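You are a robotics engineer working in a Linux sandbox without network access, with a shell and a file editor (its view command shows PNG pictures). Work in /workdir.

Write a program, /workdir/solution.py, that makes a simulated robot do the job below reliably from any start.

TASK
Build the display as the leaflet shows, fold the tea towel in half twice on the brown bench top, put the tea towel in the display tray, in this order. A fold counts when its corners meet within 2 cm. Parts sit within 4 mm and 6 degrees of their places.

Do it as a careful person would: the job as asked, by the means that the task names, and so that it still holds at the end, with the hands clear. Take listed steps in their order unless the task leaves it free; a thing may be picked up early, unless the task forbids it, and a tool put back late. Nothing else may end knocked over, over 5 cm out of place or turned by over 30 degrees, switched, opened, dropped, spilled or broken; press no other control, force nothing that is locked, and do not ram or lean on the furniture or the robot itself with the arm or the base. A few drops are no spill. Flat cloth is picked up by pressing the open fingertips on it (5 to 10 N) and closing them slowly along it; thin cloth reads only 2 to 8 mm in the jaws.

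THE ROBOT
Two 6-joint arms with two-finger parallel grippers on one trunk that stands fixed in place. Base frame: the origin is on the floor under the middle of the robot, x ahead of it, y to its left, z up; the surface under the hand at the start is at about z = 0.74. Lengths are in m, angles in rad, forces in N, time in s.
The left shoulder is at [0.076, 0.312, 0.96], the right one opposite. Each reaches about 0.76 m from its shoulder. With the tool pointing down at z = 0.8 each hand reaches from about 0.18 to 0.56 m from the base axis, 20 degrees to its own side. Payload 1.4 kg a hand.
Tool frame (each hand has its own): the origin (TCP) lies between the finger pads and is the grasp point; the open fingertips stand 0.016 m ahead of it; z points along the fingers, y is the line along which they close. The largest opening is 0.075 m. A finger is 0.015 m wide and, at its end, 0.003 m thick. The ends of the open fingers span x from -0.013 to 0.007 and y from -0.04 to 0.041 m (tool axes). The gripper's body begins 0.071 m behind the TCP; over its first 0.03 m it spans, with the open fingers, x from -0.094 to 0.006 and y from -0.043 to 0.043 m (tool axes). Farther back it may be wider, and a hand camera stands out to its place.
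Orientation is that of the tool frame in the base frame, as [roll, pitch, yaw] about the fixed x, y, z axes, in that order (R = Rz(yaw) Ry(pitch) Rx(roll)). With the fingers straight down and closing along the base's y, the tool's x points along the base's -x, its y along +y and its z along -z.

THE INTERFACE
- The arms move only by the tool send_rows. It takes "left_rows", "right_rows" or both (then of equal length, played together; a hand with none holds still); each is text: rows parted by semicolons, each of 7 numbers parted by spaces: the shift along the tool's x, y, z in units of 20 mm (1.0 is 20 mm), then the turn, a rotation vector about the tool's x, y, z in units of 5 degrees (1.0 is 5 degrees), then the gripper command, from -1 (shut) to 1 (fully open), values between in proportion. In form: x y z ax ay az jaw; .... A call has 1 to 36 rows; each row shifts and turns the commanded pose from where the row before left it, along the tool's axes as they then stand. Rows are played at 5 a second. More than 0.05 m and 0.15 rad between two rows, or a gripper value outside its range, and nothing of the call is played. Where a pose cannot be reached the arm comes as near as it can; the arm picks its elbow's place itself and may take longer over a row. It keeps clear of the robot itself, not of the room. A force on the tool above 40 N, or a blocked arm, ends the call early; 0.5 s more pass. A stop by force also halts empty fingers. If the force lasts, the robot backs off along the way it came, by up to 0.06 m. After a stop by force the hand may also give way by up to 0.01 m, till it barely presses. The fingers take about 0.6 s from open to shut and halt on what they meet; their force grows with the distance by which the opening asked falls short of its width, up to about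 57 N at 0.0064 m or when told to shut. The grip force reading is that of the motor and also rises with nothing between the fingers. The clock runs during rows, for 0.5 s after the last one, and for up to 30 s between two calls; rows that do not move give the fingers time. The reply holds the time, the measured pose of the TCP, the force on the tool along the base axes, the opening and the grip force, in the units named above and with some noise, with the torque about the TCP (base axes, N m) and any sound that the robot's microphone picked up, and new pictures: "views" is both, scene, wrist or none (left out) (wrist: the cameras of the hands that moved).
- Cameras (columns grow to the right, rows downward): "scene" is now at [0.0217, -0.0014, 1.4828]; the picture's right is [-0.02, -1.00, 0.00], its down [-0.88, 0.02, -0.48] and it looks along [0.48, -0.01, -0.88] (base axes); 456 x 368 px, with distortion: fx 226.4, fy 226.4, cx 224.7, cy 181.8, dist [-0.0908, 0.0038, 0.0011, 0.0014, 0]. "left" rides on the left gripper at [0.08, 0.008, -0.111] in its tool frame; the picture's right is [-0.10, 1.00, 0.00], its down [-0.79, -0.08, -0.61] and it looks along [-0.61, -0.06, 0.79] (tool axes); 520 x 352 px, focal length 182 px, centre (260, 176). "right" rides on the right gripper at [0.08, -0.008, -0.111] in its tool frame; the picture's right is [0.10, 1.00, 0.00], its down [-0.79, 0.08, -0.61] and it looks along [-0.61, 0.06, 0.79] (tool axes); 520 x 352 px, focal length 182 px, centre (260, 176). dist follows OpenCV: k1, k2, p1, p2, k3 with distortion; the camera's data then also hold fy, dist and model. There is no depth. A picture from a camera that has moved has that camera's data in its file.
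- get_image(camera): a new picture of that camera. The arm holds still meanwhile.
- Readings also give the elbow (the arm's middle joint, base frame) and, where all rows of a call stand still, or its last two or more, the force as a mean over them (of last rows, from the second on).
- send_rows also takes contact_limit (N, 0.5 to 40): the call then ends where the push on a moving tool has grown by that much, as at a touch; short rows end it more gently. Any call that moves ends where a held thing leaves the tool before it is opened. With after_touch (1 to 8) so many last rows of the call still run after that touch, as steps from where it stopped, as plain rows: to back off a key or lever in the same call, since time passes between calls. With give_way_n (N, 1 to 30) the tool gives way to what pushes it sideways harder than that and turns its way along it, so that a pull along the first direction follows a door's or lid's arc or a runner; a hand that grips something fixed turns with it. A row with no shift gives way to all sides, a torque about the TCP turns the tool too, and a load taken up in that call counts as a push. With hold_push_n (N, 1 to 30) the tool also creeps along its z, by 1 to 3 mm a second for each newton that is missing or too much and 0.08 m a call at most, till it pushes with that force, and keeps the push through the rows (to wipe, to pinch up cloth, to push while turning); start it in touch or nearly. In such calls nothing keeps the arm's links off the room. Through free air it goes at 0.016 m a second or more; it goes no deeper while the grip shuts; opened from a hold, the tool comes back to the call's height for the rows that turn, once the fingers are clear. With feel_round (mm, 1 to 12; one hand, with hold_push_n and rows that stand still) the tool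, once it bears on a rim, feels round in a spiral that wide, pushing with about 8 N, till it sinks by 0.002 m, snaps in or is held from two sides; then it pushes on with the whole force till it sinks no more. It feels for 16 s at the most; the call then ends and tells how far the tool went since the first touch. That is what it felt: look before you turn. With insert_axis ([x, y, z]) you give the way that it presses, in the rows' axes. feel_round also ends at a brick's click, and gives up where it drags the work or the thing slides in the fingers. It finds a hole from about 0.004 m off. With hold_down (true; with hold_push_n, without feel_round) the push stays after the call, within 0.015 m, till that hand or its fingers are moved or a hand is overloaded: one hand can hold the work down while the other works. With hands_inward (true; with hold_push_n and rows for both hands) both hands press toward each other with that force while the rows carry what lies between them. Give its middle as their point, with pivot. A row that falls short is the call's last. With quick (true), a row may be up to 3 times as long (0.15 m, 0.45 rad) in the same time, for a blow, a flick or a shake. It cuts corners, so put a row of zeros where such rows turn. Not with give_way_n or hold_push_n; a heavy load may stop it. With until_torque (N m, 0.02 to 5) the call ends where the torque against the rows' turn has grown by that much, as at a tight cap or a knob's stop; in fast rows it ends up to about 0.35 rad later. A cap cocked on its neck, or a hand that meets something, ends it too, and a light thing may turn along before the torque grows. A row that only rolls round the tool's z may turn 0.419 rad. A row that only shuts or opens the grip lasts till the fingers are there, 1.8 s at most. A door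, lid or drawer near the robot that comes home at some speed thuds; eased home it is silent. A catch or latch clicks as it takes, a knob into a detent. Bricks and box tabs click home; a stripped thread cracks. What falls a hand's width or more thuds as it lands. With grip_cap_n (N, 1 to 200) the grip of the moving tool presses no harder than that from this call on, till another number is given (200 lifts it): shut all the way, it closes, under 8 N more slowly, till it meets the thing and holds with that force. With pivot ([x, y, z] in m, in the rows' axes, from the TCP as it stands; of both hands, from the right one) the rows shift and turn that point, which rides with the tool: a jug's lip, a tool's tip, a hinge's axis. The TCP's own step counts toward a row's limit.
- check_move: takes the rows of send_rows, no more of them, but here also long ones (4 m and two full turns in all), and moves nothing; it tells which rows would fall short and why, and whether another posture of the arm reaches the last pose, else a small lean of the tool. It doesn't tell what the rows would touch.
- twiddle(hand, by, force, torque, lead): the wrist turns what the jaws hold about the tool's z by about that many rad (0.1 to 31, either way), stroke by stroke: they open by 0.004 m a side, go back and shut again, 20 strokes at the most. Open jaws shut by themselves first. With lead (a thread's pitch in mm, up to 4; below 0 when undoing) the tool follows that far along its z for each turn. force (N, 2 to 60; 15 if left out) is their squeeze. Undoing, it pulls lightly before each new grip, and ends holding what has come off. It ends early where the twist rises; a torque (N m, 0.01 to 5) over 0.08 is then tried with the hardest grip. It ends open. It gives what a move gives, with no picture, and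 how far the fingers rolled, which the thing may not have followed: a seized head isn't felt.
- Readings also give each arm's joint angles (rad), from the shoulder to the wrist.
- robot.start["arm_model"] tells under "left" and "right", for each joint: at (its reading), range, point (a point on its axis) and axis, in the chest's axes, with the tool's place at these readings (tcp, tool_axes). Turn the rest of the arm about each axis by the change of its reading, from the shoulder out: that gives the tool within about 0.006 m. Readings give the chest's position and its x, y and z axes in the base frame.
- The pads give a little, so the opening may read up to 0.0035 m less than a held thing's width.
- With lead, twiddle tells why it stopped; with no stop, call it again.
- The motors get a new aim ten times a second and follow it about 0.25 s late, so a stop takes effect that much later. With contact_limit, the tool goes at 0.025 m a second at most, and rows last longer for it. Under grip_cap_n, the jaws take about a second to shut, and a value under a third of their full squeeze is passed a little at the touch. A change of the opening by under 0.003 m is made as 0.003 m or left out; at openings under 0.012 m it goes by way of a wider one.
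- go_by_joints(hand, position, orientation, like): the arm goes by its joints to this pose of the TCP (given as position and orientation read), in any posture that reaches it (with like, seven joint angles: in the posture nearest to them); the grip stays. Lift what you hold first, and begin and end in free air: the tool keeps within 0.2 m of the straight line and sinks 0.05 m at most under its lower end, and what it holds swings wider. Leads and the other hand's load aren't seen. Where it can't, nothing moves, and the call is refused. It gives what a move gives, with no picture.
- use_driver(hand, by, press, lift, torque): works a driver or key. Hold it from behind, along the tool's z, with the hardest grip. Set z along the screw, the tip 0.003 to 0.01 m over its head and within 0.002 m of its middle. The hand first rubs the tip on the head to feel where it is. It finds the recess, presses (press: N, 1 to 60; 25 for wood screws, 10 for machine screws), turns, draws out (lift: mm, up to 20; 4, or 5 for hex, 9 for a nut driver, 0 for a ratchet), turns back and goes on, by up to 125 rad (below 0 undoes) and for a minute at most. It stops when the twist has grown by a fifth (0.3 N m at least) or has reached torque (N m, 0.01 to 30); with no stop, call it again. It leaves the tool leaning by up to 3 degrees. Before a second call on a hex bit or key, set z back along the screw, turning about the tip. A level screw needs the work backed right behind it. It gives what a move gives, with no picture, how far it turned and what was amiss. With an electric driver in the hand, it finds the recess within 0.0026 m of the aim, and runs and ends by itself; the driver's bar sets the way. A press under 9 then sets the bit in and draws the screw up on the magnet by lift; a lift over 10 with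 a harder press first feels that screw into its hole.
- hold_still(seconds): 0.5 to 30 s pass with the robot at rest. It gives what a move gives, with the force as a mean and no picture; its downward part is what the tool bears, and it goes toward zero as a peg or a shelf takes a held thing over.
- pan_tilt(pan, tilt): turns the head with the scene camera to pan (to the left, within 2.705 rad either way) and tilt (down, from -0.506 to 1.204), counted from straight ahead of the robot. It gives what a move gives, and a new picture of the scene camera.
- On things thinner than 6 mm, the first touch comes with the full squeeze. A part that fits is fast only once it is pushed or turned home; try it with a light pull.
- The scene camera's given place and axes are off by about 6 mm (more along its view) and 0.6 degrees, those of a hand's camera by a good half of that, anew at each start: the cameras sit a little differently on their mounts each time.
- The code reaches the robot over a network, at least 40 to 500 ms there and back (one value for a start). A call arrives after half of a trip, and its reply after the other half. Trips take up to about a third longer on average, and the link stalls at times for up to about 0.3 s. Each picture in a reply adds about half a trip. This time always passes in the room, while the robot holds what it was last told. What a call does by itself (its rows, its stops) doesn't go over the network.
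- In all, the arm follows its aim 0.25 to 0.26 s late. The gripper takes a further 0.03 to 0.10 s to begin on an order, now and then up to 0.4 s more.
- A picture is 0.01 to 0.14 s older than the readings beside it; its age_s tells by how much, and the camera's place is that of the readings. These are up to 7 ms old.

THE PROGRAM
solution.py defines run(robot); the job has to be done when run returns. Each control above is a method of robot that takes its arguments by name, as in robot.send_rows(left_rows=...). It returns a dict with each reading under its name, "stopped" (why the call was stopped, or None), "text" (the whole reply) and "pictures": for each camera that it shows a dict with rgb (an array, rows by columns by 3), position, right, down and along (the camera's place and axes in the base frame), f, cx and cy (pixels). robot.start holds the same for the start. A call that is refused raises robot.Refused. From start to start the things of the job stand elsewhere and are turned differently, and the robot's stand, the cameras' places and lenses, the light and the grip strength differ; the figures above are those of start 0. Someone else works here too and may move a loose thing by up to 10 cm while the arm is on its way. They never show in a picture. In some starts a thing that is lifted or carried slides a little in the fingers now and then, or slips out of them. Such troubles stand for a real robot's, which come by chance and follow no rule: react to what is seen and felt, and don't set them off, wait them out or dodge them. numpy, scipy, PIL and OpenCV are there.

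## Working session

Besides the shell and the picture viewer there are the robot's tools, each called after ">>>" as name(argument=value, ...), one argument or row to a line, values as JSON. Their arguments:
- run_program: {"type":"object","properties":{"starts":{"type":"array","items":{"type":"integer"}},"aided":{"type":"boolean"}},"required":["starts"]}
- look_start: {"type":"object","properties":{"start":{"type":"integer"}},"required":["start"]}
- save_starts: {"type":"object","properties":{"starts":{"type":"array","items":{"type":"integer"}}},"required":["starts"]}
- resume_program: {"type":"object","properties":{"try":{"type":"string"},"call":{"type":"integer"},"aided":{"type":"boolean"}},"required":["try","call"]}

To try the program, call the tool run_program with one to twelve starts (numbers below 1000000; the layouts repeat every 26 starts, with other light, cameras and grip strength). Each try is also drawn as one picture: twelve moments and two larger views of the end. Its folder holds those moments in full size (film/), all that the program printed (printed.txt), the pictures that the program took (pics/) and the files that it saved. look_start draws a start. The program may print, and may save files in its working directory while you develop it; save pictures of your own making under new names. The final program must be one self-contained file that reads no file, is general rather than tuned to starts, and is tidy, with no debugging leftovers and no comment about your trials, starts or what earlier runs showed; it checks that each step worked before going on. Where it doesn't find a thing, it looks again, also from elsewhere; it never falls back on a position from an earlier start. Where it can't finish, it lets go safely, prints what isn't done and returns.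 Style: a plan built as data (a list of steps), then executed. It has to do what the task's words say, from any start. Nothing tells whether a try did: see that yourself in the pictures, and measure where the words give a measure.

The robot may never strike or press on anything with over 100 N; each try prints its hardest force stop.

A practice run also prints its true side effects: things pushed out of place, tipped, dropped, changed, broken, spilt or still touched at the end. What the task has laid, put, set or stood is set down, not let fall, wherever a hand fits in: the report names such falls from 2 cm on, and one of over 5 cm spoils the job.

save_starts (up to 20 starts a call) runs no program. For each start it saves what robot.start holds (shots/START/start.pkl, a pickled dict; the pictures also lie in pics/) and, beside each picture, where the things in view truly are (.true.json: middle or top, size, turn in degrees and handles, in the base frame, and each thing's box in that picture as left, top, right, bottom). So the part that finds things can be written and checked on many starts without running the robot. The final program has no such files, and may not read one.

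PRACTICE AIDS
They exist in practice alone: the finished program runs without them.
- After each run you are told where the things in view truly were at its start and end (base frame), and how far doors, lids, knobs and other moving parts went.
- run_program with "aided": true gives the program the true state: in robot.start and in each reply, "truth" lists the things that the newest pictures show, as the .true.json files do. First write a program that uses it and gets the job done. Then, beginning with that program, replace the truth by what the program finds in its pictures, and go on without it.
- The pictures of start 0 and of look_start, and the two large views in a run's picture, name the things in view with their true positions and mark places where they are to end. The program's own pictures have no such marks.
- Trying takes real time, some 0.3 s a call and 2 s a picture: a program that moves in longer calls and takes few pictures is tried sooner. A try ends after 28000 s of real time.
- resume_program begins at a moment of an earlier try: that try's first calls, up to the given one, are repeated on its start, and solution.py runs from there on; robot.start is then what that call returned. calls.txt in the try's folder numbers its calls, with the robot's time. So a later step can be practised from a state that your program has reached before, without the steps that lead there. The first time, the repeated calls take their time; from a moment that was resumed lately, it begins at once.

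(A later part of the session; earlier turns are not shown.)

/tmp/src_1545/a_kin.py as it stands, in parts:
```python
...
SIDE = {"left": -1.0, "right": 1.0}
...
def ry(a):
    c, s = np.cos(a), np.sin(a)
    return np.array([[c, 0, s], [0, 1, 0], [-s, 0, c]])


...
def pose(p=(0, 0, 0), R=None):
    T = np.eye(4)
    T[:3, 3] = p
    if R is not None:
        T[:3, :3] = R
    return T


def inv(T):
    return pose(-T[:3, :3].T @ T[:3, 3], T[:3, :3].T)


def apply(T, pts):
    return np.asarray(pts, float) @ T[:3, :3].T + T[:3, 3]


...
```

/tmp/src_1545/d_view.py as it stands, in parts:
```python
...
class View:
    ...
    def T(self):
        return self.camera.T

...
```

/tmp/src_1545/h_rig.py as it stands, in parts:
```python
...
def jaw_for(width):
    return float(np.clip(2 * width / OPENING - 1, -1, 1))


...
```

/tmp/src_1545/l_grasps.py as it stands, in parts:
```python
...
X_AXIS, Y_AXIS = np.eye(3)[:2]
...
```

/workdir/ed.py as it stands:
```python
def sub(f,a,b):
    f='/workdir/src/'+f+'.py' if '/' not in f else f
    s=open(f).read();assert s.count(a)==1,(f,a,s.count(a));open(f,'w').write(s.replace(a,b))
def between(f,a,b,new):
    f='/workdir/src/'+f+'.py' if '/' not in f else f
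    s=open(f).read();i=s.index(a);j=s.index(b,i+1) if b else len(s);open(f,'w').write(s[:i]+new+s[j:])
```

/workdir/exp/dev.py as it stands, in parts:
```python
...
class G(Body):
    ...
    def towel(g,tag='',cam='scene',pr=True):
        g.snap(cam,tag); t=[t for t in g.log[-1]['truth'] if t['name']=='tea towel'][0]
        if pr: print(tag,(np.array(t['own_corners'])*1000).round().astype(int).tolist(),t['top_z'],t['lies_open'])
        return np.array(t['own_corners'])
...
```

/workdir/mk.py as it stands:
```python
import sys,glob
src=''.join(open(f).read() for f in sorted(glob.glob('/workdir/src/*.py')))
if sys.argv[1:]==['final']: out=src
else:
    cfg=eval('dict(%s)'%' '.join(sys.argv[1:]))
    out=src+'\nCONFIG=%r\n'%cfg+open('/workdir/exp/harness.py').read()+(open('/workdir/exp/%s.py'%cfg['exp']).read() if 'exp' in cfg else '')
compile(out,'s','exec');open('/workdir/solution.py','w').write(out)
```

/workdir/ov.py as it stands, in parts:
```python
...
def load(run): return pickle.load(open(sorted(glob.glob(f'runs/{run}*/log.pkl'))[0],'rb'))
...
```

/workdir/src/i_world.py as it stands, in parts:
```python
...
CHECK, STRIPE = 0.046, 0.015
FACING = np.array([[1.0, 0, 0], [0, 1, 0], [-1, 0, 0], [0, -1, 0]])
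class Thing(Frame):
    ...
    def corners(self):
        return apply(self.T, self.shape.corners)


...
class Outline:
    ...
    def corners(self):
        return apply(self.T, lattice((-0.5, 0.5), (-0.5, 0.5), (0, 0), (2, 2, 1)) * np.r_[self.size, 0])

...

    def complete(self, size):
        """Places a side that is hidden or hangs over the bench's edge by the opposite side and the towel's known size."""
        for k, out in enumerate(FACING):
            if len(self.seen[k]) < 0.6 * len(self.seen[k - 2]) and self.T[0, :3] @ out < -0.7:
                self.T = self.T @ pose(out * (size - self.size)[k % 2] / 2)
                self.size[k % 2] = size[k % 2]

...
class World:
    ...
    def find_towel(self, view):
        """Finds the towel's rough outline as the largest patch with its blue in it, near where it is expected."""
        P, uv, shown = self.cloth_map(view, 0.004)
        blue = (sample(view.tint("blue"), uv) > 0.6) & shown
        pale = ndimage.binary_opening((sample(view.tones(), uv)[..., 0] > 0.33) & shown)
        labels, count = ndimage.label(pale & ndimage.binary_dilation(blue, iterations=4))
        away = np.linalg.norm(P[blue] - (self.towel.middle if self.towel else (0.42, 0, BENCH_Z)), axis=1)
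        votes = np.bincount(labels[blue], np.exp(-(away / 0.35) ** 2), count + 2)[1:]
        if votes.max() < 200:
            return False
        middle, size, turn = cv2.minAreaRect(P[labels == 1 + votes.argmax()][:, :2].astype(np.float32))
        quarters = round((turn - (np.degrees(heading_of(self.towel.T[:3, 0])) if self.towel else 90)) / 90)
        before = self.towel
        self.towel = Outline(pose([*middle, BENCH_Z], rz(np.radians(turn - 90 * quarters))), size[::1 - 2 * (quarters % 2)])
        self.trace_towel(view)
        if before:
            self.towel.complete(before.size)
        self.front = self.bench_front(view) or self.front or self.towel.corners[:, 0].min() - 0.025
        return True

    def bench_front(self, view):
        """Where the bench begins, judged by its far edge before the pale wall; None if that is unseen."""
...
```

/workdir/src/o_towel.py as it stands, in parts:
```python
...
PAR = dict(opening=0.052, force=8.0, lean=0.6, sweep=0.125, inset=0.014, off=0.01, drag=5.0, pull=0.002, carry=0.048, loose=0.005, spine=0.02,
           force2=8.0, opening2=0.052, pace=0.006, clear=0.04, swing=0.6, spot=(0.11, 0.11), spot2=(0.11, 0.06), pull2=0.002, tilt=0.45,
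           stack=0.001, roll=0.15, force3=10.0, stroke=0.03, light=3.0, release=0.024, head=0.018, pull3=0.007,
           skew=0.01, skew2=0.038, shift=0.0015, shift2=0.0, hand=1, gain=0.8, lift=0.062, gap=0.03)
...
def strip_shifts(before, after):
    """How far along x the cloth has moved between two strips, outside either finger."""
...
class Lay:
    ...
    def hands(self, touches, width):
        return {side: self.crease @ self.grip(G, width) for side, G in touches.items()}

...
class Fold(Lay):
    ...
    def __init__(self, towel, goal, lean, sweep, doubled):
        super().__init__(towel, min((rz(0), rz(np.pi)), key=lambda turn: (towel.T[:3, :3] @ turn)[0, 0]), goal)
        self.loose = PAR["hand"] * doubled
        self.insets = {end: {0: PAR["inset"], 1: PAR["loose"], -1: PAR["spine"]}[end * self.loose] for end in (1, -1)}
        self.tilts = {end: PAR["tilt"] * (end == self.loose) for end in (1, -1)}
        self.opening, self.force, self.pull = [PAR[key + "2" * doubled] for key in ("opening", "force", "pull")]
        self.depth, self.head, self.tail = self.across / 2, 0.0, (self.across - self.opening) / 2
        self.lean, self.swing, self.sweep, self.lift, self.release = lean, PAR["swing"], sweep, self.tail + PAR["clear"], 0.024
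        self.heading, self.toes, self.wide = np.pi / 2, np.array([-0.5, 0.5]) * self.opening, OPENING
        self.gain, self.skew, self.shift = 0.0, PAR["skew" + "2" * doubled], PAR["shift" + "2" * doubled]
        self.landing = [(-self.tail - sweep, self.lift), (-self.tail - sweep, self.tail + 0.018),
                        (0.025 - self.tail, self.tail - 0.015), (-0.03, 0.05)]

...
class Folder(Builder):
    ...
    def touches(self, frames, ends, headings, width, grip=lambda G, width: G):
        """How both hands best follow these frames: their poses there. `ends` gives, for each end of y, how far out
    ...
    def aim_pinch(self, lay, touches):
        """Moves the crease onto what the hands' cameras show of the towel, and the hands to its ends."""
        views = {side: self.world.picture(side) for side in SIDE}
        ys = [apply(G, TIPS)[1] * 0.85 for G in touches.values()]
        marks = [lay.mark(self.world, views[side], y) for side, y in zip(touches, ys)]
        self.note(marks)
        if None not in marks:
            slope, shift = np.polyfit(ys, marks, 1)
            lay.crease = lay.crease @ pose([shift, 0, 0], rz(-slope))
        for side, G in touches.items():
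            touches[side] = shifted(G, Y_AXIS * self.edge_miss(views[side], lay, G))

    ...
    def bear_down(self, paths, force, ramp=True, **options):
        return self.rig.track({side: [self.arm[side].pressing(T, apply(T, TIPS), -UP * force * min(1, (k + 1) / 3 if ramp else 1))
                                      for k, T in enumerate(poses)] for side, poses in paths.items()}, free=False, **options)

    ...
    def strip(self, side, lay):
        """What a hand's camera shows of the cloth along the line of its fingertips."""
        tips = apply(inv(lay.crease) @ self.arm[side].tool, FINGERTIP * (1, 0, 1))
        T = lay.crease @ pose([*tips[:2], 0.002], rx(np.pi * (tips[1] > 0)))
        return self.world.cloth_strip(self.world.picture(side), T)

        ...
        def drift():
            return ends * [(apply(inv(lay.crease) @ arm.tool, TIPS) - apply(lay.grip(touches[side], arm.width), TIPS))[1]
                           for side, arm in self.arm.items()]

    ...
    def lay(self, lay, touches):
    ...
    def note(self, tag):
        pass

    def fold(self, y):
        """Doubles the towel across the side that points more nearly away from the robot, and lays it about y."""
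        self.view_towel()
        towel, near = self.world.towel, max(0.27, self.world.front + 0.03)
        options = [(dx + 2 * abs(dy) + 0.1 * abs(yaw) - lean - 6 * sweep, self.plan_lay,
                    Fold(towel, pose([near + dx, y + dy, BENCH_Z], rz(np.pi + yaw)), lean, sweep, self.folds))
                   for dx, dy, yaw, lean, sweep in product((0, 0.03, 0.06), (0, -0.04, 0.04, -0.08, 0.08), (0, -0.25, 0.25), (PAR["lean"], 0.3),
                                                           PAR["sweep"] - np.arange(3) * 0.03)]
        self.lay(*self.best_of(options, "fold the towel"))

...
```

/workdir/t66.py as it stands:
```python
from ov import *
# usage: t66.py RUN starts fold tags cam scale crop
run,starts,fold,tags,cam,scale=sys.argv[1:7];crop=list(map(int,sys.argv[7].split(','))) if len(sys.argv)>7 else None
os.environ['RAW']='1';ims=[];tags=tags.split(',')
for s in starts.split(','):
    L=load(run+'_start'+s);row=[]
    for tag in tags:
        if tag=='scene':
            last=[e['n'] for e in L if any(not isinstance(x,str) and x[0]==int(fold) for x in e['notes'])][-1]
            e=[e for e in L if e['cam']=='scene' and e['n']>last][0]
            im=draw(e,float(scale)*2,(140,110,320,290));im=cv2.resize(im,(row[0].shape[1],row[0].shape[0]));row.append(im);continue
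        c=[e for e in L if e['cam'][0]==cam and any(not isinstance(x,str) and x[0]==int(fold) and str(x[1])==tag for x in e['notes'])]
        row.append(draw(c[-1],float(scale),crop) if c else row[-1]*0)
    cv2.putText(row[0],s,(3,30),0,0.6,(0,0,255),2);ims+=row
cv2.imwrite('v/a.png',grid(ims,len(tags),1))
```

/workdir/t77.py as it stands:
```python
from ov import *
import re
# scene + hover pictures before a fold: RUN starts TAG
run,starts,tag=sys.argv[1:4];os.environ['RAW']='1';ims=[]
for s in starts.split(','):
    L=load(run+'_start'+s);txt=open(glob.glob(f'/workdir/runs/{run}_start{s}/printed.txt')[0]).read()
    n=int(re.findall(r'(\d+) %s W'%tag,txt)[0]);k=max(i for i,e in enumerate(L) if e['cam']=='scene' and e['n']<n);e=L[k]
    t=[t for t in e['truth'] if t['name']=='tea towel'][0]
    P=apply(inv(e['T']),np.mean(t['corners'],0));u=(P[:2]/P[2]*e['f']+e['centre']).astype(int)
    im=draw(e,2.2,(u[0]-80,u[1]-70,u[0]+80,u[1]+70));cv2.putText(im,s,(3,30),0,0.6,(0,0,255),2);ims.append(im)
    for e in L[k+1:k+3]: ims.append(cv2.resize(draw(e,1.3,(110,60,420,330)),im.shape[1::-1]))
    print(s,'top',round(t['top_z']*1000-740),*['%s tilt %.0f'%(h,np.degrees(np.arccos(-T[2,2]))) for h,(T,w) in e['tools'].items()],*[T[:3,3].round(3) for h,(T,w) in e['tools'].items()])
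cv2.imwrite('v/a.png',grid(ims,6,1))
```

```bash
cd /workdir && cat exp/cloth1.py && cat t67.py && for s in 156 158 161 166 183 207; do echo == $s; cat runs/049_start$s/printed.txt; done && python3 t77.py 049 161,207 F1
```

```text
def towel_truth():
    t=[t for t in DEV['spy'].truth if t['name']=='tea towel']
    return (np.array(t[0]['own_corners']),t[0]) if t else (None,None)
def report(job,tag):
    for s in SIDE: job.park(s)
    v=job.world.picture('scene')
    C,t=towel_truth();o=job.world.towel
    d=lambda a,b:'%d,%d'%tuple((C[a]-C[b])[:2]*1000)
    worst=max(np.linalg.norm(C[a]-C[b]) for a,b in (((0,3),(1,2)) if tag in ('F1','R') else product(range(4),range(4))))
    k=np.argsort(C[:,2]) if tag=='F2' else 0
    print(' ',DEV['spy'].n,tag,'W%d'%(worst*1000),d(0,3),d(1,2),*([d(0,1),d(3,2)] if tag!='F1' else []),'t%d'%(t['top_z']*1000-740),t['lies_open'],*([''.join(map(str,k))] if tag=='F2' else []))
    if tag=='S':
        y=[t for t in DEV['spy'].truth if t['name']=='display tray' and 'top' in t][0]
        P=(np.array(t['corners'])-y['top'])@rz(np.radians(y['yaw']));print('  in tray',(1000*(np.array([.1115,.144])-np.abs(P[:,:2]).max(0))).round())
    return worst
def note(job,tag):
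    if isinstance(tag,list): return print(' a',*['-' if m is None else '%.0f'%(m*1000) for m in tag],end='')
    if isinstance(tag,tuple): return print(' s'+'/'.join('%.0f,%.0f'%tuple(t*1000) for t in tag),end='')
    if isinstance(tag,float): return print(' m%.0f'%(tag*1000),end='')
    if tag=='shut': print(' w',*['%.1f'%(a.width*1000) for a in job.arm.values()],'L%.1f s%.0f'%(job.lay_now.lean,1000*getattr(job.lay_now,'sweep',0)),end='')
    if job.folds in PAR.get('watch',()) and tag in PAR.get('tags',('down','shut',2,4,6,'open')):
        for h in SIDE:
            job.world.picture(h);DEV['extra']=None;DEV['notes'].append((job.folds,tag,job.lay_now.crease,job.lay_now.goal))
Job.note=note
def experiment(job):
    n=int(re.findall(r'start(\d+)',os.getcwd())[0]);V=CONFIG.get('par',[{}]);V=V[(int(re.findall(r'runs/(\d+)',os.getcwd())[0]) if CONFIG.get('resume') else n//26)%len(V)];PAR.update(V);print(V) if CONFIG.get('resume') else 0
    try: towel_steps(job)
    finally: look_away(job)
def look_away(job):
    job.rig.robot.pan_tilt(pan=2.6,tilt=-0.5)
def towel_steps(job):
    plan=make_plan(job)
    for k,(name,f,*a) in enumerate(plan):
        if 4<=k<=9 or k<DEV['step'] or k>PAR.get('last',99): continue
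        DEV['step']=k;dev_save()
        for more in range(3):
            try: f(*a);break
            except Trouble as e:
                print(' ',k,e)
                if 'caught' not in str(e): return
        else: return
        tag={12:'F1',14:'F2',17:'S'}.get(k)
        if tag and report(job,tag)>0.06: return
    DEV['step']=len(plan);dev_save()
from ov import *
run,starts,fold=sys.argv[1:4]
for s in starts.split(','):
    L=load(run+'_start'+s);print(s)
    for e in L:
        tags=[x for x in e['notes'] if not isinstance(x,str) and x[0]==int(fold)]
        t=[t for t in e['truth'] or [] if t['name']=='tea towel']
        if tags and e['cam']=='left' and t:
            F=tags[0][2] if str(tags[0][1])[0] in 'dsk' else tags[0][3]
            print('  ',tags[0][1],*(apply(inv(F),np.array(t[0]['own_corners']))*1000).round().astype(int).tolist())
== 156
 a -15 -7 s2,-3/3,-2 s5,-6/6,-6 s8,-8/8,-8 w 2.4 4.6 L0.6 s125  115 F1 W7 3,0 -5,1 t18 0.52
 a 2 5 m1 s4,-3/3,-4 s5,-7/6,-7 s7,-10/9,-9 w 2.1 6.6 L0.6 s125  173 F2 W20 -15,-3 -3,6 -12,-12 0,-3 t28 0.27 0321
 a -6 1 w 3.2 3.2 L-0.3 s0  240 S W9 4,-4 -5,-4 4,-4 -5,-4 t30 0.26
  in tray [34. 16.]
calls 241 sim 589s real 908s
== 158
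 a -14 -1 s5,-3/4,-2 s7,-6/5,-5 s10,-8/8,-7 w 2.4 3.1 L0.3 s125  132 F1 W6 3,3 -3,2 t18 0.52
 a -0 5 m-3 m0 s2,-4/3,-3 s5,-7/6,-6 s8,-10/9,-9 w 2.0 3.1 L0.6 s125  199 F2 W19 -17,-2 -1,9 -14,-10 2,1 t40 0.27 0321
 a -2 1 w 3.7 4.8 L-0.1 s0  278 S W25 -18,-9 -21,-4 5,-8 2,-3 t42 0.27
  in tray [15. 17.]
calls 279 sim 687s real 1048s
== 161
 a -14 -2 s2,-2/2,-2 s6,-6/6,-5 s8,-11/8,-8 w 4.4 5.6 L0.6 s95  144 F1 W23 -1,4 -22,-6 t22 0.52
 a 0 3 m2 s4,-4/3,-4 s6,-7/6,-7 s8,-8/8,-10 w 2.2 2.2 L0.6 s125  202 F2 W30 -19,4 7,28 -23,-17 3,7 t34 0.27 0321
 a -7 -1 w 3.3 1.9 L-0.3 s0  286 S W26 -4,0 6,24 2,-18 12,6 t37 0.26
  in tray [23. 23.]
calls 287 sim 681s real 1062s
== 166
 a -15 -8 s2,-2/3,-2 s5,-5/5,-5 s8,-7/8,-8 w 2.5 2.2 L0.3 s125  116 F1 W7 7,-2 -3,0 t16 0.53
 a 8 6 m0 s4,-4/3,-2 s6,-7/6,-5 s9,-10/9,-8 w 2.0 2.8 L0.6 s125  174 F2 W22 -21,-9 -4,0 -15,-11 2,-2 t29 0.27 0321
 a 2 -9 w 2.8 3.1 L-0.5 s0  255 S W20 -14,-13 -6,-7 -7,-4 1,2 t45 0.25
  in tray [20. 12.]
calls 256 sim 602s real 991s
== 183
 a 2 7 s3,-2/3,-3 s6,-6/7,-6 s8,-8/9,-8 w 2.2 2.2 L0.6 s125  134 F1 W7 3,-1 -1,3 t16 0.52
 a 2 6 m1 s3,-3/3,-2 s4,-7/7,-7 s7,-9/9,-9 w 5.1 5.9 L0.6 s125  191 F2 W17 -11,-3 -2,-2 -11,-8 -2,-7 t27 0.27 0321
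 a -4 -13 w 6.1 8.8 L-0.5 s0  285 S W15 -12,-3 -2,-3 -1,-6 9,-6 t29 0.28
  in tray [13. 14.]
calls 286 sim 608s real 1084s
== 207
 a 12 -22 s2,-2/4,-2 s5,-5/6,-5 s8,-8/10,-8 w 2.3 2.3 L0.6 s125  129 F1 W128 -103,-75 3,-75 t19 0.61
calls 130 sim 283s real 463s
161 top 6 left tilt 9 right tilt 9 [0.478 0.124 0.809] [ 0.447 -0.161  0.811]
207 top 7 left tilt 0 right tilt 8 [0.47  0.132 0.808] [ 0.443 -0.151  0.809]
```

View /workdir/v/a.png

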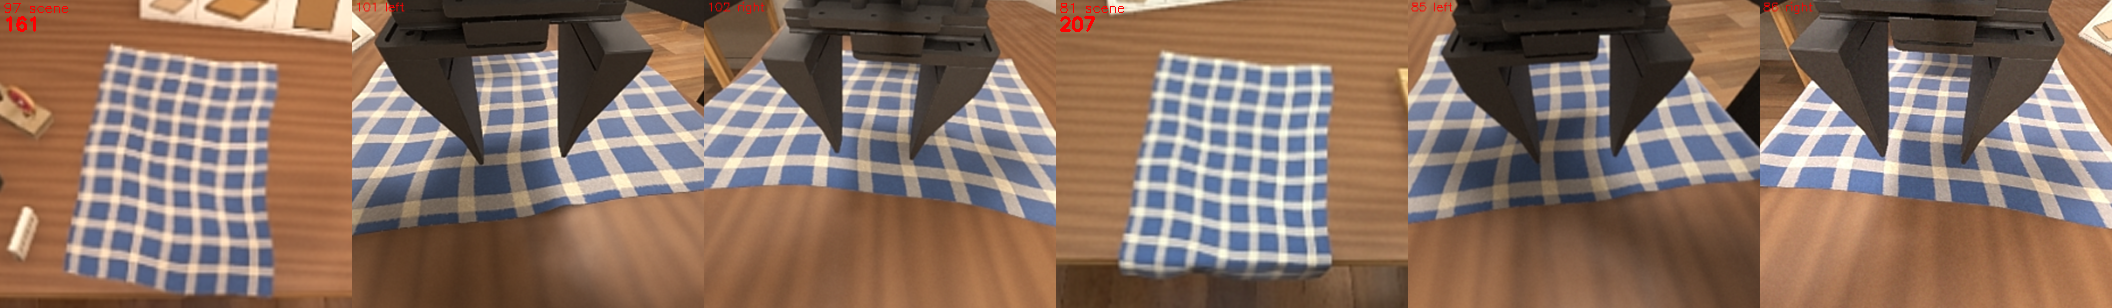

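```bash
cd /workdir && cat ov.py | head -40; cat > t78.py <<'E'
from ov import *
import glob
for d in sorted(glob.glob('runs/049_start*')):
    s=d.split('start')[1];L=load('049_start'+s)
    k=[i for i,e in enumerate(L) if any(not isinstance(x,str) and x[0]==0 for x in e['notes'])][0]
    F=[x for x in L[k]['notes'] if not isinstance(x,str)][0][2]
    j=max(i for i in range(k) if L[i]['cam']=='scene')
    t=[t for t in L[j]['truth'] if t['name']=='tea towel'][0]
    C=np.array(t['own_corners']);O=L[j]['towel']
    print(s,'true',(apply(inv(F),C)*1000).round().astype(int).tolist(),'outline',(apply(inv(F),O)[:,:2]*1000).round().astype(int).tolist())
E
python3 t78.py
```

```text
"""ov.py RUN cols scale n[:x0,y0,x1,y1]...  (n = call number, or a-b range); no n: list notes. RAW=1: no overlay"""
from lib import *
import os
SH={'leaflet':LEAFLET,'tray':TRAY,'post block':BLOCK,'sign':SIGN,'label':LABEL,'hoop':HOOP,'first post':POST,'second post':POST}
class Cam: pass
def load(run): return pickle.load(open(sorted(glob.glob(f'runs/{run}*/log.pkl'))[0],'rb'))
def view_of(e):
    c=Cam();c.T=e['T'];return View(dict(rgb=e['rgb'],f=e['f'][0],fy=e['f'][1],cx=e['centre'][0]+.5,cy=e['centre'][1]+.5,dist=e['dist']),c)
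def draw(e,scale,crop=None):
    v=view_of(e);im=cv2.resize(e['rgb'][:,:,::-1],None,fx=scale,fy=scale,interpolation=cv2.INTER_CUBIC)
    if not os.environ.get('RAW'):
        for name,T in e['things'].items():
            P,_=SH[name].outline(apply(inv(T),v.T[:3,3]));uv=v.project(apply(T,P))
            for p in np.rint((uv[v.shows(uv)]+.5)*scale-.5).astype(int): cv2.circle(im,tuple(map(int,p)),int(scale>1.9),(0,255,0),-1)
        for pts in (e.get('extra') or []):
            uv=v.project(np.atleast_2d(pts))
            for p in np.rint((uv[v.shows(uv)]+.5)*scale-.5).astype(int): cv2.circle(im,tuple(map(int,p)),1,(0,0,255),-1)
    if e['cam']!='scene': im=im[::-1,::-1]
    if crop: x0,y0,x1,y1=[int(c*scale) for c in crop];im=im[y0:y1,x0:x1]
    im=im.copy();cv2.putText(im,'%d %s'%(e['n'],e['cam']),(3,12),0,0.45,(0,0,255),1);return im
if __name__=='__main__':
    if len(sys.argv)<=3:
        lo,hi=map(int,sys.argv[2].split('-')) if len(sys.argv)>2 else (0,9999)
        for e in load(sys.argv[1]):
            if lo<=e['n']<=hi: print(e['n'],e['cam'][0],'; '.join(str(x if isinstance(x,str) else x[:2]) for x in e['notes']))
        sys.exit()
    ims=[]
    for run in sys.argv[1].split(','):
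        L=load(run)
        for a in sys.argv[4:]:
            a,*c=a.split(':');crop=list(map(int,c[0].split(','))) if c else None
            if a.startswith('L'): sel=L[-int(a[1:]):][:1]
            else: lo,hi=(list(map(int,a.split('-')))*2)[:2];sel=[e for e in L if lo<=e['n']<=hi]
            ims+=[draw(e,float(sys.argv[3]),crop) for e in sel]
    cv2.imwrite('v/a.png',grid(ims,int(sys.argv[2]),1))
156 true [[-222, 157, 1], [-226, -160, 5], [226, -138, 1], [188, 167, -44]] outline [[-218, -166], [250, -151], [-228, 152], [240, 167]]
158 true [[-224, 147, 1], [-218, -171, 5], [235, -138, 1], [218, 173, -3]] outline [[-210, -171], [242, -147], [-227, 147], [224, 172]]
161 true [[-223, 151, 1], [-221, -167, 5], [232, -143, 1], [222, 170, 1]] outline [[-212, -171], [243, -148], [-228, 149], [227, 171]]
166 true [[-226, 161, 1], [-232, -155, 5], [220, -139, 1], [215, 174, 1]] outline [[-217, -166], [248, -152], [-226, 153], [239, 167]]
168 true [[-223, 157, 2], [-221, -160, 5], [235, -141, 1], [224, 174, 1]] outline [[-219, -166], [242, -151], [-230, 152], [232, 166]]
175 true [[-226, 157, 1], [-227, -161, 5], [224, -134, 1], [211, 177, -9]] outline [[-212, -171], [253, -148], [-229, 149], [236, 172]]
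183 true [[-225, 153, 1], [-223, -164, 5], [219, -143, -13], [161, 160, -59]] outline [[-220, -164], [217, -155], [-227, 155], [210, 164]]
186 true [[-222, 159, 1], [-228, -158, 5], [225, -144, 1], [197, 163, -39]] outline [[-220, -162], [245, -154], [-225, 155], [240, 162]]
189 true [[-223, 161, 1], [-229, -157, 4], [222, -143, -4], [165, 160, -56]] outline [[-217, -167], [248, -150], [-228, 150], [237, 168]]
196 true [[-226, 155, 1], [-226, -162, 5], [227, -137, 1], [214, 175, -8]] outline [[-213, -169], [240, -148], [-229, 148], [225, 170]]
202 true [[-221, 155, 1], [-222, -162, 3], [226, -146, 1], [194, 161, -41]] outline [[-217, -161], [241, -155], [-222, 155], [237, 161]]
207 true [[-178, 183, 1], [-225, -125, 5], [186, -184, -42], [192, 128, -79]] outline [[-223, -129], [189, -187], [-178, 186], [233, 128]]
```

```bash
cd /workdir && for r in 044 045 046 047 048; do echo $r $(ls -d runs/${r}_start* | wc -l) $(grep -h '^CONFIG' $(ls -d runs/${r}_start* | head -1)/*.py 2>/dev/null | cut -c1-300); done; ls runs/048_start156; python3 t67.py 048 156,158,166,183 1
```

```text
044 12 CONFIG={'exp': 'cloth1', 'verbose': 0, 'acts': '', 'par': [{'watch': (2,)}, {'opening': 0.053, 'opening2': 0.053, 'watch': (2,)}]}
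045 12 CONFIG={'exp': 'cloth1', 'verbose': 0, 'acts': '', 'par': [{'watch': (0, 1, 2)}, {'skew': 0.03, 'carry': 0.048, 'watch': (0, 1, 2)}]}
046 12 CONFIG={'exp': 'cloth1', 'verbose': 0, 'acts': '', 'par': [{'watch': (1, 2), 'carry': 0.05}, {'skew': 0.03, 'carry': 0.06, 'watch': (1, 2)}]}
047 1 CONFIG={'exp': 'cloth1', 'resume': '046', 'verbose': 0, 'acts': '', 'par': [{'watch': (2,), 'carry': 0.055, 'slow': 1}]}
048 12 CONFIG={'exp': 'cloth1', 'verbose': 0, 'par': [{'watch': (2,), 'tags': ('down', 'shut', 1, 3, 4, 5, 'open')}]}
calls.txt
film
film.png
log.pkl
pics
printed.txt
solution.py
state_0.pkl
state_103.pkl
state_116.pkl
state_152.pkl
state_16.pkl
state_168.pkl
state_172.pkl
state_189.pkl
state_238.pkl
state_26.pkl
state_27.pkl
state_43.pkl
state_5.pkl
state_6.pkl
state_69.pkl
texts.txt
156
158
166
183
```

```bash
cd /workdir && ls -d runs/046_* | tr '\n' ' '; cat > t79.py <<'E'
from ov import *
import glob
run=sys.argv[1];rows={}
for d in sorted(glob.glob('runs/%s_start*'%run)):
    s=d.split('start')[1];L=load(run+'_start'+s)
    for e in L:
        tags=[x for x in e['notes'] if not isinstance(x,str) and x[0]==1]
        t=[t for t in e['truth'] or [] if t['name']=='tea towel']
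        if tags and e['cam']=='left' and t:
            F=tags[0][2] if str(tags[0][1])[0] in 'dsk' else tags[0][3]
            rows.setdefault(tags[0][1],[]).append(apply(inv(F),np.array(t[0]['own_corners']))*1000)
for tag,R in rows.items():
    R=np.array(R);m=lambda X:np.median(X,0).round().astype(int).tolist()
    print(tag,len(R),'c',*m(R),'| 03',m(R[:,0]-R[:,3]),'12',m(R[:,1]-R[:,2]),'32',m(R[:,3]-R[:,2]))
E
python3 t79.py 046; python3 t66.py 046 156,158 1 shut,2,4,6,open r 0.75 90,30,430,320
```

```text
runs/046_start156 runs/046_start158 runs/046_start161 runs/046_start164 runs/046_start168 runs/046_start175 runs/046_start183 runs/046_start186 runs/046_start189 runs/046_start196 runs/046_start202 runs/046_start204 down 14 c [152, 121, 3] [-161, 103, 6] [-160, 102, 1] [154, 113, 1] | 03 [-1, 5, 2] 12 [-2, 2, 5] 32 [315, 14, 0]
shut 14 c [136, 121, 3] [-142, 101, 6] [-136, 104, 1] [133, 118, 1] | 03 [2, 2, 2] 12 [-5, -1, 5] 32 [269, 14, 0]
2 12 c [-240, 119, 43] [-282, 101, 46] [-272, 105, 41] [-243, 120, 37] | 03 [2, 1, 5] 12 [-11, -2, 6] 32 [20, 11, -3]
4 12 c [-153, 119, 1] [-172, 102, 5] [-172, 107, 2] [-169, 115, 1] | 03 [15, 5, 0] 12 [0, -2, 3] 32 [2, 6, -1]
6 12 c [-121, 120, 1] [-133, 101, 10] [-136, 105, 3] [-135, 113, 1] | 03 [12, 6, 0] 12 [1, -2, 7] 32 [1, 6, -2]
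open 12 c [-121, 120, 1] [-134, 102, 10] [-136, 105, 3] [-135, 113, 1] | 03 [12, 6, 0] 12 [1, -2, 7] 32 [1, 6, -2]
```

View /workdir/v/a.png

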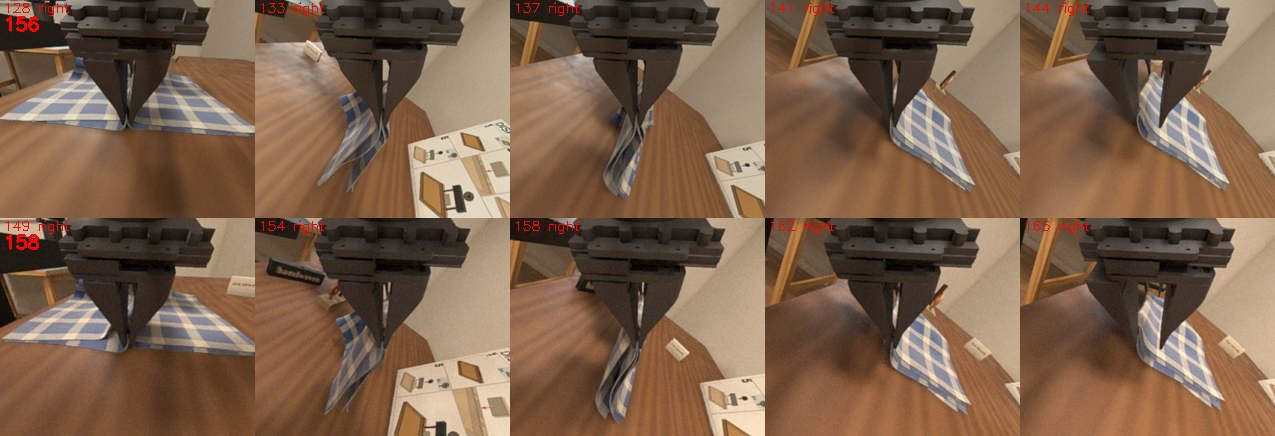

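```bash
cd /workdir && cat t30.py dt2.sh && cat > e1.py <<'E'
from ed import *
f='src/o_towel.py'
sub(f,'''self.lean, self.swing, self.sweep, self.lift, self.release = lean, PAR["swing"], sweep,''','''self.lean, self.swing, self.sweep, self.lift, self.release = lean, max(lean, PAR["swing" + "2" * doubled]), sweep,''')
sub(f,'''swing=0.6, spot=''','''swing=0.6, swing2=0.6, leans=(0.6, 0.3), leans2=(0.6, 0.3), spot=''')
sub(f,'''            slope, shift = np.polyfit(ys, marks, 1)
''','''            marks[np.argmax(np.abs(marks))] -= CHECK * round((marks[0] - marks[1]) / CHECK) * (1, -1)[np.argmax(np.abs(marks))]
            slope, shift = np.polyfit(ys, marks, 1)
''')
sub(f,'''product((0, 0.03, 0.06), (0, -0.04, 0.04, -0.08, 0.08), (0, -0.25, 0.25), (PAR["lean"], 0.3),
                                                           PAR["sweep"] - np.arange(3) * 0.03)]''','''product(np.arange(6 if self.folds else 3) * 0.03, (0, -0.04, 0.04, -0.08, 0.08), (0, -0.25, 0.25),
                                                           PAR["leans" + "2" * self.folds], PAR["sweep"] - np.arange(3) * 0.03)]''')
f='src/i_world.py'
sub(f,'''    def complete(self, size):
        """Places a side that is hidden or hangs over the bench's edge by the opposite side and the towel's known size."""
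        for k, out in enumerate(FACING):
            if len(self.seen[k]) < 0.6 * len(self.seen[k - 2]) and self.T[0, :3] @ out < -0.7:
''','''    def complete(self, size, front):
        """Places a side that is hidden or hangs over the bench's edge by the opposite side and the towel's known size."""
        for k, out in enumerate(FACING):
            hanging = apply(self.T, out * size[k % 2] / 2)[0] < front + 0.02
            if (hanging or len(self.seen[k]) < 0.6 * len(self.seen[k - 2])) and self.T[0, :3] @ out < -0.7:
''')
sub(f,'''        if before:
            self.towel.complete(before.size)
        self.front = self.bench_front(view) or self.front or self.towel.corners[:, 0].min() - 0.025
''','''        self.front = self.bench_front(view) or self.front or self.towel.corners[:, 0].min() - 0.025
        if before:
            self.towel.complete(before.size, self.front)
''')
E
python3 e1.py; cat > t80.py <<'E'
from ov import *
import glob
for d in sorted(glob.glob('runs/049_start*')):
    s=d.split('start')[1];L=load('049_start'+s);out=[];last=None
    for e in L:
        if e['cam']=='scene' and e['towel'] is not None:
            O=e['towel'];z=(round(1000*np.linalg.norm(O[1]-O[0])),round(1000*np.linalg.norm(O[2]-O[0])))
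            if z!=last: out.append('%dx%d'%z)
            last=z
    print(s,*out)
E
python3 t80.py
```

```text
from dry import *
import dry as D,os
World.find_towel=lambda w,v:True
Outline.bulge=lambda s,k:-k;World.stripe=lambda *a:None;Job.edge_miss=lambda *a:0.0;Stow.mark=lambda *a:0.0;Job.strip=lambda *a:np.random.rand(9,401)
desc=lambda p:' '.join('%s%.0f'%(h[0],np.degrees(np.arcsin(np.clip(G[2,0],-1,1)))*-1) for h,G in p.items())
def lay(job,L,p):
    job.folds=job.folds
    g=L.goal;D.F.notes.append('%s %.0f '%(g[:2,3].round(2),np.degrees(heading_of(-g[:3,0])))+desc(p)+' L%.1f s%.0f'%(L.lean,1000*getattr(L,'sweep',0))+('' if job.care==1 else '!'))
    D.F.grip.update(left=0,right=0)
wrapm(Job,'lay',lambda j,*a:D.F.grip.update(left=.002,right=.002),lay)
b=Job.best_of
def best(job,o,what):
    r=b(job,o,what);D.F.last=r
    if 'beside' in what: D.F.notes.append('%s %.0f'%(r[0][:2,3].round(2),np.degrees(heading_of(-r[0][:3,0])))+('' if job.care==1 else '!'))
    if 'turn' in what or 'room' in what:
        path,G=r[-1];oh=[100*(job.world.front-Outline(T,job.world.towel.size).corners[:,0].min()) for T in path]
        D.F.notes.append(' '.join('%s%.0f'%(h[0],np.degrees(np.arccos(-G[2,2]))) for h,G in G.items())+'%s %.0f oh%.0f/%.0f j%.0f'%(path[-1][:2,3].round(2),np.degrees(heading_of(path[-1][:3,0])),max(oh),oh[-1],1000*max(gap(a,b)[0] for a,b in zip(path,path[1:])))+('' if job.care==1 else '!'))
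    return r
Job.best_of=best
def plan(job):
    job.world.stripes=np.ones(2);w=job.world;w.tray.put(None,job.building_place(),STANDING,STANDING)
    for name,f,*a in make_plan(job):
        if name.startswith('fit'): a[0].put(a[1].host,a[1].T,SEATED,SEATED)
    return make_plan(job)[10:int(os.environ.get("LAST",99))+1]
D.make_plan=plan
if __name__=='__main__':
  for n in map(int,sys.argv[1:]): dry(n,0,0)
(OMP_NUM_THREADS=1 python3 t30.py $1 > /tmp/a.txt & OMP_NUM_THREADS=1 python3 t30.py $2 > /tmp/b.txt; wait); cat /tmp/a.txt /tmp/b.txt
156 471x333 468x330 468x322 468x319 319x234 328x235 330x234 234x165 235x174 232x173
158 462x328 465x329 465x325 452x319 319x226 325x226 325x233 233x163 233x167 230x166
161 470x332 466x330 459x320 456x320 320x228 325x233 325x234 234x163 240x167 235x166
166 466x329 465x328 465x321 465x319 319x233 327x234 330x232 232x165 236x168 231x168 230x168
168 460x325 462x327 462x316 462x318 318x231 322x233 323x231 231x161 233x168 233x166 233x167
175 462x327 465x329 465x322 465x320 320x233 327x238 329x235 235x165 235x169 235x166
183 466x330 467x330 437x324 437x319 319x219 327x237 330x233 233x165 237x165 233x171
186 461x327 465x328 465x320 465x317 317x233 325x234 328x234 320x234 234x160 244x164 240x166
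189 457x323 465x329 465x322 465x317 317x233 327x232 331x233 233x166 237x169 236x170
196 463x327 465x328 464x320 454x318 318x227 324x234 328x234 234x164 232x169 233x170
202 463x328 465x329 458x321 458x317 317x229 327x235 328x233 233x164 233x167 229x169 229x170
207 462x327 465x330 465x322 415x318 318x208
```

```bash
cd /workdir && sed -i 's/^D.make_plan=plan/D.make_plan=plan;PAR.update(eval("dict(%s)"%os.environ.get("P","")))/' t30.py && python3 mk.py "last=14" && time P="swing2=1.1,leans2=(1.0,0.85,0.6)" LAST=14 sh dt2.sh "0 2 3 5" "1 6 10 12"
```

```text
0 | d | l0 r17[0.44 0.  ] 180 oh8/3 j4 | [0.33 0.  ] -0 l17 r26 L0.6 s125 | l17 r0[0.43 0.  ] 0 oh0/-3 j1 | [0.42 0.  ] -0 l0 r26 L0.8 s125 27s
2 | d | l33 r17[0.44 0.  ] 180 oh8/3 j11 | [0.33 0.  ] -0 l17 r9 L0.6 s95 | l26 r0[0.43 0.  ] 0 oh0/-3 j7 | [0.42 0.  ] -0 l0 r26 L0.8 s125 23s
3 | d | l11 r0[0.34 0.  ] -180 oh16/8 j10 | [0.27 0.  ] -0 l9 r9 L0.3 s65 | l17 r0[0.38 0.  ] 0 oh0/-3 j0 | FAIL Trouble('no way to fold the towel')best_of < best < fold < dry 75s
5 | d | l26 r17[0.44 0.  ] 180 oh8/3 j13 | [0.33 0.  ] -0 l33 r9 L0.6 s125 | l26 r0[0.43 0.  ] 0 oh0/-3 j1 | [0.42 0.  ] -0 l0 r26 L0.8 s125 12s
1 | d | l39 r17[0.44 0.  ] -180 oh10/8 j7 | [0.32 0.  ] -0 l17 r17 L0.6 s125 | l26 r0[0.44 0.  ] 0 oh5/1 j0 | [0.44 0.  ] 14 l0 r26 L1.0 s125 8s
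6 | d | l26 r0[0.35 0.07] 162 oh13/11 j20 | [0.27 0.  ] -0 l9 r9 L0.3 s95 | l9 r0[0.38 0.  ] 0 oh0/-3 j0 | [ 0.39 -0.08] 14 l9 r26 L0.6 s65 86s
10 | d | l0 r17[0.42 0.  ] -180 oh6/1 j4 | [ 0.33 -0.08] -0 l39 r9 L0.6 s125 | l26 r0[0.43 0.  ] 0 oh-5/-8 j3 | [0.42 0.  ] -0 l0 r26 L0.8 s95 28s
12 | d | l0 r0[0.42 0.  ] 180 oh6/1 j13 | [ 0.33 -0.04] -0 l26 r17 L0.6 s125 | l17 r0[0.43 0.  ] 0 oh-5/-8 j2 | [ 0.42 -0.04] 14 l9 r26 L0.8 s125 21s
real	2m22.911s
user	4m36.299s
sys	0m0.231s
```

```bash
cd /workdir && for s in 168 175 186 189 196 202; do echo == $s; cat runs/049_start$s/printed.txt; done; cat src/a_kin.py | sed -n 1,137p
```

```text
== 168
 a -10 -3 s3,-4/3,-2 s6,-6/6,-6 s9,-9/9,-8 w 2.2 2.2 L0.6 s95  125 F1 W5 3,2 0,2 t18 0.52
 a 10 5 m0 s2,-4/3,-3 s4,-7/6,-6 s8,-8/8,-9 w 2.2 2.2 L0.6 s125  182 F2 W20 -19,0 0,9 -17,-6 2,3 t37 0.27 0321
 a -10 -10 w 3.2 2.5 L-0.5 s0  281 S W17 -14,-8 -3,-2 -6,0 5,6 t41 0.26
  in tray [26. 25.]
calls 282 sim 636s real 949s
== 175
 a -18 -6 s1,-2/1,-3 s5,-5/3,-5 s7,-8/6,-8 w 2.2 5.4 L0.6 s125  118 F1 W10 3,2 -8,1 t18 0.52
 a 4 3 m-0 s-0,-4/2,-2 s0,-7/5,-5 s3,-10/8,-8 w 2.1 2.2 L0.6 s125  176 F2 W18 -16,1 0,8 -13,-5 3,2 t39 0.27 0321
 a -8 -1 w 3.4 5.0 L-0.5 s0  261 S W15 -13,-3 -8,0 -3,2 2,5 t39 0.26
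  in tray [15. 12.]
calls 262 sim 552s real 896s
== 186
 a -12 -8 s2,-2/3,-2 s6,-5/6,-5 s8,-8/8,-8 w 2.3 2.4 L0.6 s125  130 F1 W7 2,3 -5,3 t18 0.52
 a 5 1 m-0 s-2,-3/3,-3 s-1,-7/6,-6 s-2,-10/8,-8 w 0.0 2.4 L0.6 s125  14 the fingers have not caught the towel
 a 6 1 m-1 s2,-3/2,-2 s4,-7/5,-3 s8,-10/8,-6 w 8.3 3.3 L0.6 s125  221 F2 W37 -11,9 19,31 -9,-6 21,15 t42 0.27 0231
 a -5 -8 w 7.5 7.3 L-0.5 s0  302 S W31 8,8 10,27 1,-4 3,15 t42 0.26
  in tray [27. 25.]
calls 303 sim 660s real 1004s
== 189
 a -14 -6 s4,-2/3,-2 s6,-5/6,-5 s8,-7/8,-7 w 2.2 2.2 L0.3 s125  144 F1 W8 5,-4 -5,-4 t16 0.52
 a 7 6 m-0 s4,-4/3,-2 s7,-8/6,-5 s10,-10/9,-8 w 2.2 3.1 L0.6 s125  203 F2 W17 -12,-7 -4,-2 -9,-9 -1,-4 t23 0.27 0321
 a 5 -0 w 7.7 3.3 L-0.3 s0  269 S W17 -9,-12 -7,-3 2,-13 4,-4 t43 0.26
  in tray [31. 25.]
calls 270 sim 573s real 923s
== 196
 a -12 -0 s3,-2/2,-2 s6,-5/6,-5 s8,-8/8,-8 w 2.3 2.9 L0.6 s125  135 F1 W8 7,3 -5,3 t16 0.52
 a 3 4 m0 s3,-3/4,-4 s6,-6/6,-6 s7,-7/8,-8 w 2.1 3.4 L0.6 s125  194 F2 W25 -21,-7 1,9 -19,-13 3,3 t31 0.27 0321
  17 no way to lay the towel in the tray
calls 232 sim 506s real 840s
== 202
 a -11 -8 s2,-3/3,-2 s5,-5/6,-5 s8,-8/8,-8 w 2.2 4.0 L0.6 s95  117 F1 W7 6,0 -5,-2 t17 0.53
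 a 11 -0 m2 s4,-4/3,-4 s4,-7/6,-6 s6,-10/10,-8 w 2.2 5.4 L0.6 s125  172 F2 W23 -23,-3 -3,9 -16,-10 4,2 t31 0.27 0321
 a -2 -12 w 3.2 1.6 L-0.5 s0  256 S W80 -13,-16 -62,-42 50,28 2,2 t35 0.29
  in tray [11. 26.]
calls 257 sim 558s real 932s
import time
from functools import cache
from itertools import islice, product

import cv2
import numpy as np
from scipy import ndimage
from scipy.spatial import ConvexHull
from scipy.spatial.transform import Rotation

UP = np.array([0.0, 0.0, 1.0])
SIDE = {"left": -1.0, "right": 1.0}
Q_LOW = np.array([-2.583, -1.535, 0.035, -1.535, 0.035, -2.059])
Q_HIGH = np.array([3.019, 2.059, 3.054, 1.535, 3.106, 2.059])
TOOL_AT_ZERO = np.array([[0.0, 0, 1], [0, 1, 0], [-1, 0, 0]])
WRIST_TO_TCP = np.array([0.044, 0.0, 0.1663])
UPPER, FORE, FORE_BEND, WRIST = 0.264, 0.25224, 0.24017, 0.074


def unit(v):
    v = np.asarray(v, float)
    return v / np.linalg.norm(v)


def rot(v):
    return cv2.Rodrigues(np.asarray(v, float))[0]


def rotvec(R):
    return Rotation.from_matrix(R).as_rotvec()


def rx(a):
    c, s = np.cos(a), np.sin(a)
    return np.array([[1, 0, 0], [0, c, -s], [0, s, c]])


def ry(a):
    c, s = np.cos(a), np.sin(a)
    return np.array([[c, 0, s], [0, 1, 0], [-s, 0, c]])


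def rz(a):
    c, s = np.cos(a), np.sin(a)
    return np.array([[c, -s, 0], [s, c, 0], [0, 0, 1]])


def pose(p=(0, 0, 0), R=None):
    T = np.eye(4)
    T[:3, 3] = p
    if R is not None:
        T[:3, :3] = R
    return T


def inv(T):
    return pose(-T[:3, :3].T @ T[:3, 3], T[:3, :3].T)


def apply(T, pts):
    return np.asarray(pts, float) @ T[:3, :3].T + T[:3, 3]


def shifted(T, d):
    return pose(T[:3, 3] + d, T[:3, :3])


def wrap(a):
    return (a + np.pi) % (2 * np.pi) - np.pi


def tool_axes(heading, tilt=0.0):
    """Fingers down, the camera looking along `heading`; `tilt` swings the fingers that way."""
    return rz(heading) @ ry(np.pi / 2 - tilt) @ TOOL_AT_ZERO


def arm_base(side):
    return np.array([0.06, -0.3 * SIDE[side], 0.96])


def links(side, q):
    """Shoulder, elbow, wrist joint, wrist centre and the tool's pose for six joint angles."""
    s = SIDE[side]
    A = rz(s * q[0])
    shoulder = arm_base(side) + A[:, 0] * 0.02
    elbow = shoulder + A @ np.array([np.sin(q[1]), 0, np.cos(q[1])]) * UPPER
    a = q[1] + q[2] - FORE_BEND
    joint = elbow + A @ np.array([np.sin(a), 0, np.cos(a)]) * FORE
    B = A @ ry(q[1] + q[2] + q[3] - np.pi / 2)
    centre = joint + B[:, 0] * WRIST
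    R = B @ rz(-s * (q[4] - np.pi / 2)) @ rx(s * q[5]) @ TOOL_AT_ZERO
    return shoulder, elbow, joint, centre, pose(centre + R @ WRIST_TO_TCP, R)


def fk(side, q):
    return links(side, q)[4]


def ik(side, T):
    """Elbow-up joint angles for a tool pose, or None where the arm is too short."""
    s = SIDE[side]
    R = T[:3, :3]
    w = T[:3, 3] - R @ WRIST_TO_TCP - arm_base(side)
    azimuth = np.arctan2(w[1], w[0])
    M = rz(-azimuth) @ R @ TOOL_AT_ZERO.T
    pitch = np.arctan2(-M[2, 0], M[0, 0])
    yaw = np.arcsin(np.clip(M[1, 0], -1, 1))
    roll = np.arctan2(-M[1, 2], M[1, 1])
    r = np.hypot(w[0], w[1]) - 0.02 - WRIST * np.cos(pitch)
    z = w[2] + WRIST * np.sin(pitch)
    c = (r * r + z * z - UPPER ** 2 - FORE ** 2) / (2 * UPPER * FORE)
    if abs(c) > 1:
        return None
    bend = np.arccos(c)
    q1 = np.arctan2(r, z) - np.arctan2(FORE * np.sin(bend), UPPER + FORE * np.cos(bend))
    q2 = bend + FORE_BEND
    return np.array([s * azimuth, q1, q2, pitch + np.pi / 2 - q1 - q2, np.pi / 2 - s * yaw, s * roll])


def blend(A, B, t):
    R = rot(rotvec(B[:3, :3] @ A[:3, :3].T) * t) @ A[:3, :3]
    return pose(A[:3, 3] + (B[:3, 3] - A[:3, 3]) * t, R)


def gap(A, B):
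    """Distance and angle between two poses."""
    return np.linalg.norm(A[:3, 3] - B[:3, 3]), np.linalg.norm(rotvec(A[:3, :3].T @ B[:3, :3]))


def line(A, B, stride=0.025, turn=0.1):
    d, a = gap(A, B)
    n = max(1, int(np.ceil(max(d / stride, a / turn))))
    return [blend(A, B, (k + 1) / n) for k in range(n)]


def heading_of(v):
    return np.arctan2(v[1], v[0])
```

```bash
cd /workdir && cat > e1.py <<'E'
from ed import *
f='src/o_towel.py'
between(f,'''        start, leads = drift(), np.zeros(2)''','''            leads = np.clip(''','''        start, leads, rolls = drift(), np.zeros(2), np.zeros(2)
        strips = {side: self.strip(side, lay) for side in SIDE if not lay.head}
        for width in [*np.arange(lay.opening - PAR["pace"], 0.012, -PAR["pace"]), 0.0, 0.0]:
            led = {side: pose(Y_AXIS * lead, ry(roll)) @ G for (side, G), lead, roll in zip(touches.items(), leads * ends, rolls)}
            paths = {side: [T] * 2 for side, T in lay.hands(led, width).items()}
            any(self.bear_down(paths, lay.force, False, jaws=dict.fromkeys(SIDE, [jaw_for(width)])) for _ in range(3))
            if width > 0.033 and strips:
                shifts = [strip_shifts(strip, self.strip(side, lay)) for side, strip in strips.items()]
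                self.note(tuple(shifts))
                rolls = np.clip(10 * np.sum(shifts, 1), -0.07, 0.07)
''')
E
cat ed.py; python3 e1.py; sed -n '/def pinch/,/def lay/p' src/o_towel.py; python3 mk.py "exp='cloth1',verbose=0,acts='',par=[dict(swing2=1.1,leans2=(1.0,0.85,0.6,0.3),last=14,watch=(1,),tags=(2,4,'open')),dict(swing2=1.1,last=14,watch=(1,),tags=(2,4,'open'))]"
```

```text
def sub(f,a,b):
    f='/workdir/src/'+f+'.py' if '/' not in f else f
    s=open(f).read();assert s.count(a)==1,(f,a,s.count(a));open(f,'w').write(s.replace(a,b))
def between(f,a,b,new):
    f='/workdir/src/'+f+'.py' if '/' not in f else f
    s=open(f).read();i=s.index(a);j=s.index(b,i+1) if b else len(s);open(f,'w').write(s[:i]+new+s[j:])
    def pinch(self, lay, touches):
        """Presses the open fingertips on the towel and shuts them step by step, keeping the hands on their way."""
        self.bear_down({side: [T] * 4 for side, T in lay.hands(touches, lay.opening).items()}, lay.force)
        ends = np.sign([G[1, 3] for G in touches.values()])

        def drift():
            return ends * [(apply(inv(lay.crease) @ arm.tool, TIPS) - apply(lay.grip(touches[side], arm.width), TIPS))[1]
                           for side, arm in self.arm.items()]

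        start, leads, rolls = drift(), np.zeros(2), np.zeros(2)
        strips = {side: self.strip(side, lay) for side in SIDE if not lay.head}
        for width in [*np.arange(lay.opening - PAR["pace"], 0.012, -PAR["pace"]), 0.0, 0.0]:
            led = {side: pose(Y_AXIS * lead, ry(roll)) @ G for (side, G), lead, roll in zip(touches.items(), leads * ends, rolls)}
            paths = {side: [T] * 2 for side, T in lay.hands(led, width).items()}
            any(self.bear_down(paths, lay.force, False, jaws=dict.fromkeys(SIDE, [jaw_for(width)])) for _ in range(3))
            if width > 0.033 and strips:
                shifts = [strip_shifts(strip, self.strip(side, lay)) for side, strip in strips.items()]
                self.note(tuple(shifts))
                rolls = np.clip(10 * np.sum(shifts, 1), -0.07, 0.07)
            leads = np.clip(leads - lay.gain * (drift() - start + 0.001), -0.02, 0.01)
        self.note("shut")
        if min(arm.width for arm in self.arm.values()) < 0.001:
            self.rig.set_jaws({side: lay.opening for side in touches}, 6)
            self.lift_off(touches)
            raise Trouble("the fingers have not caught the towel")

    def lay(self, lay, touches):
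```

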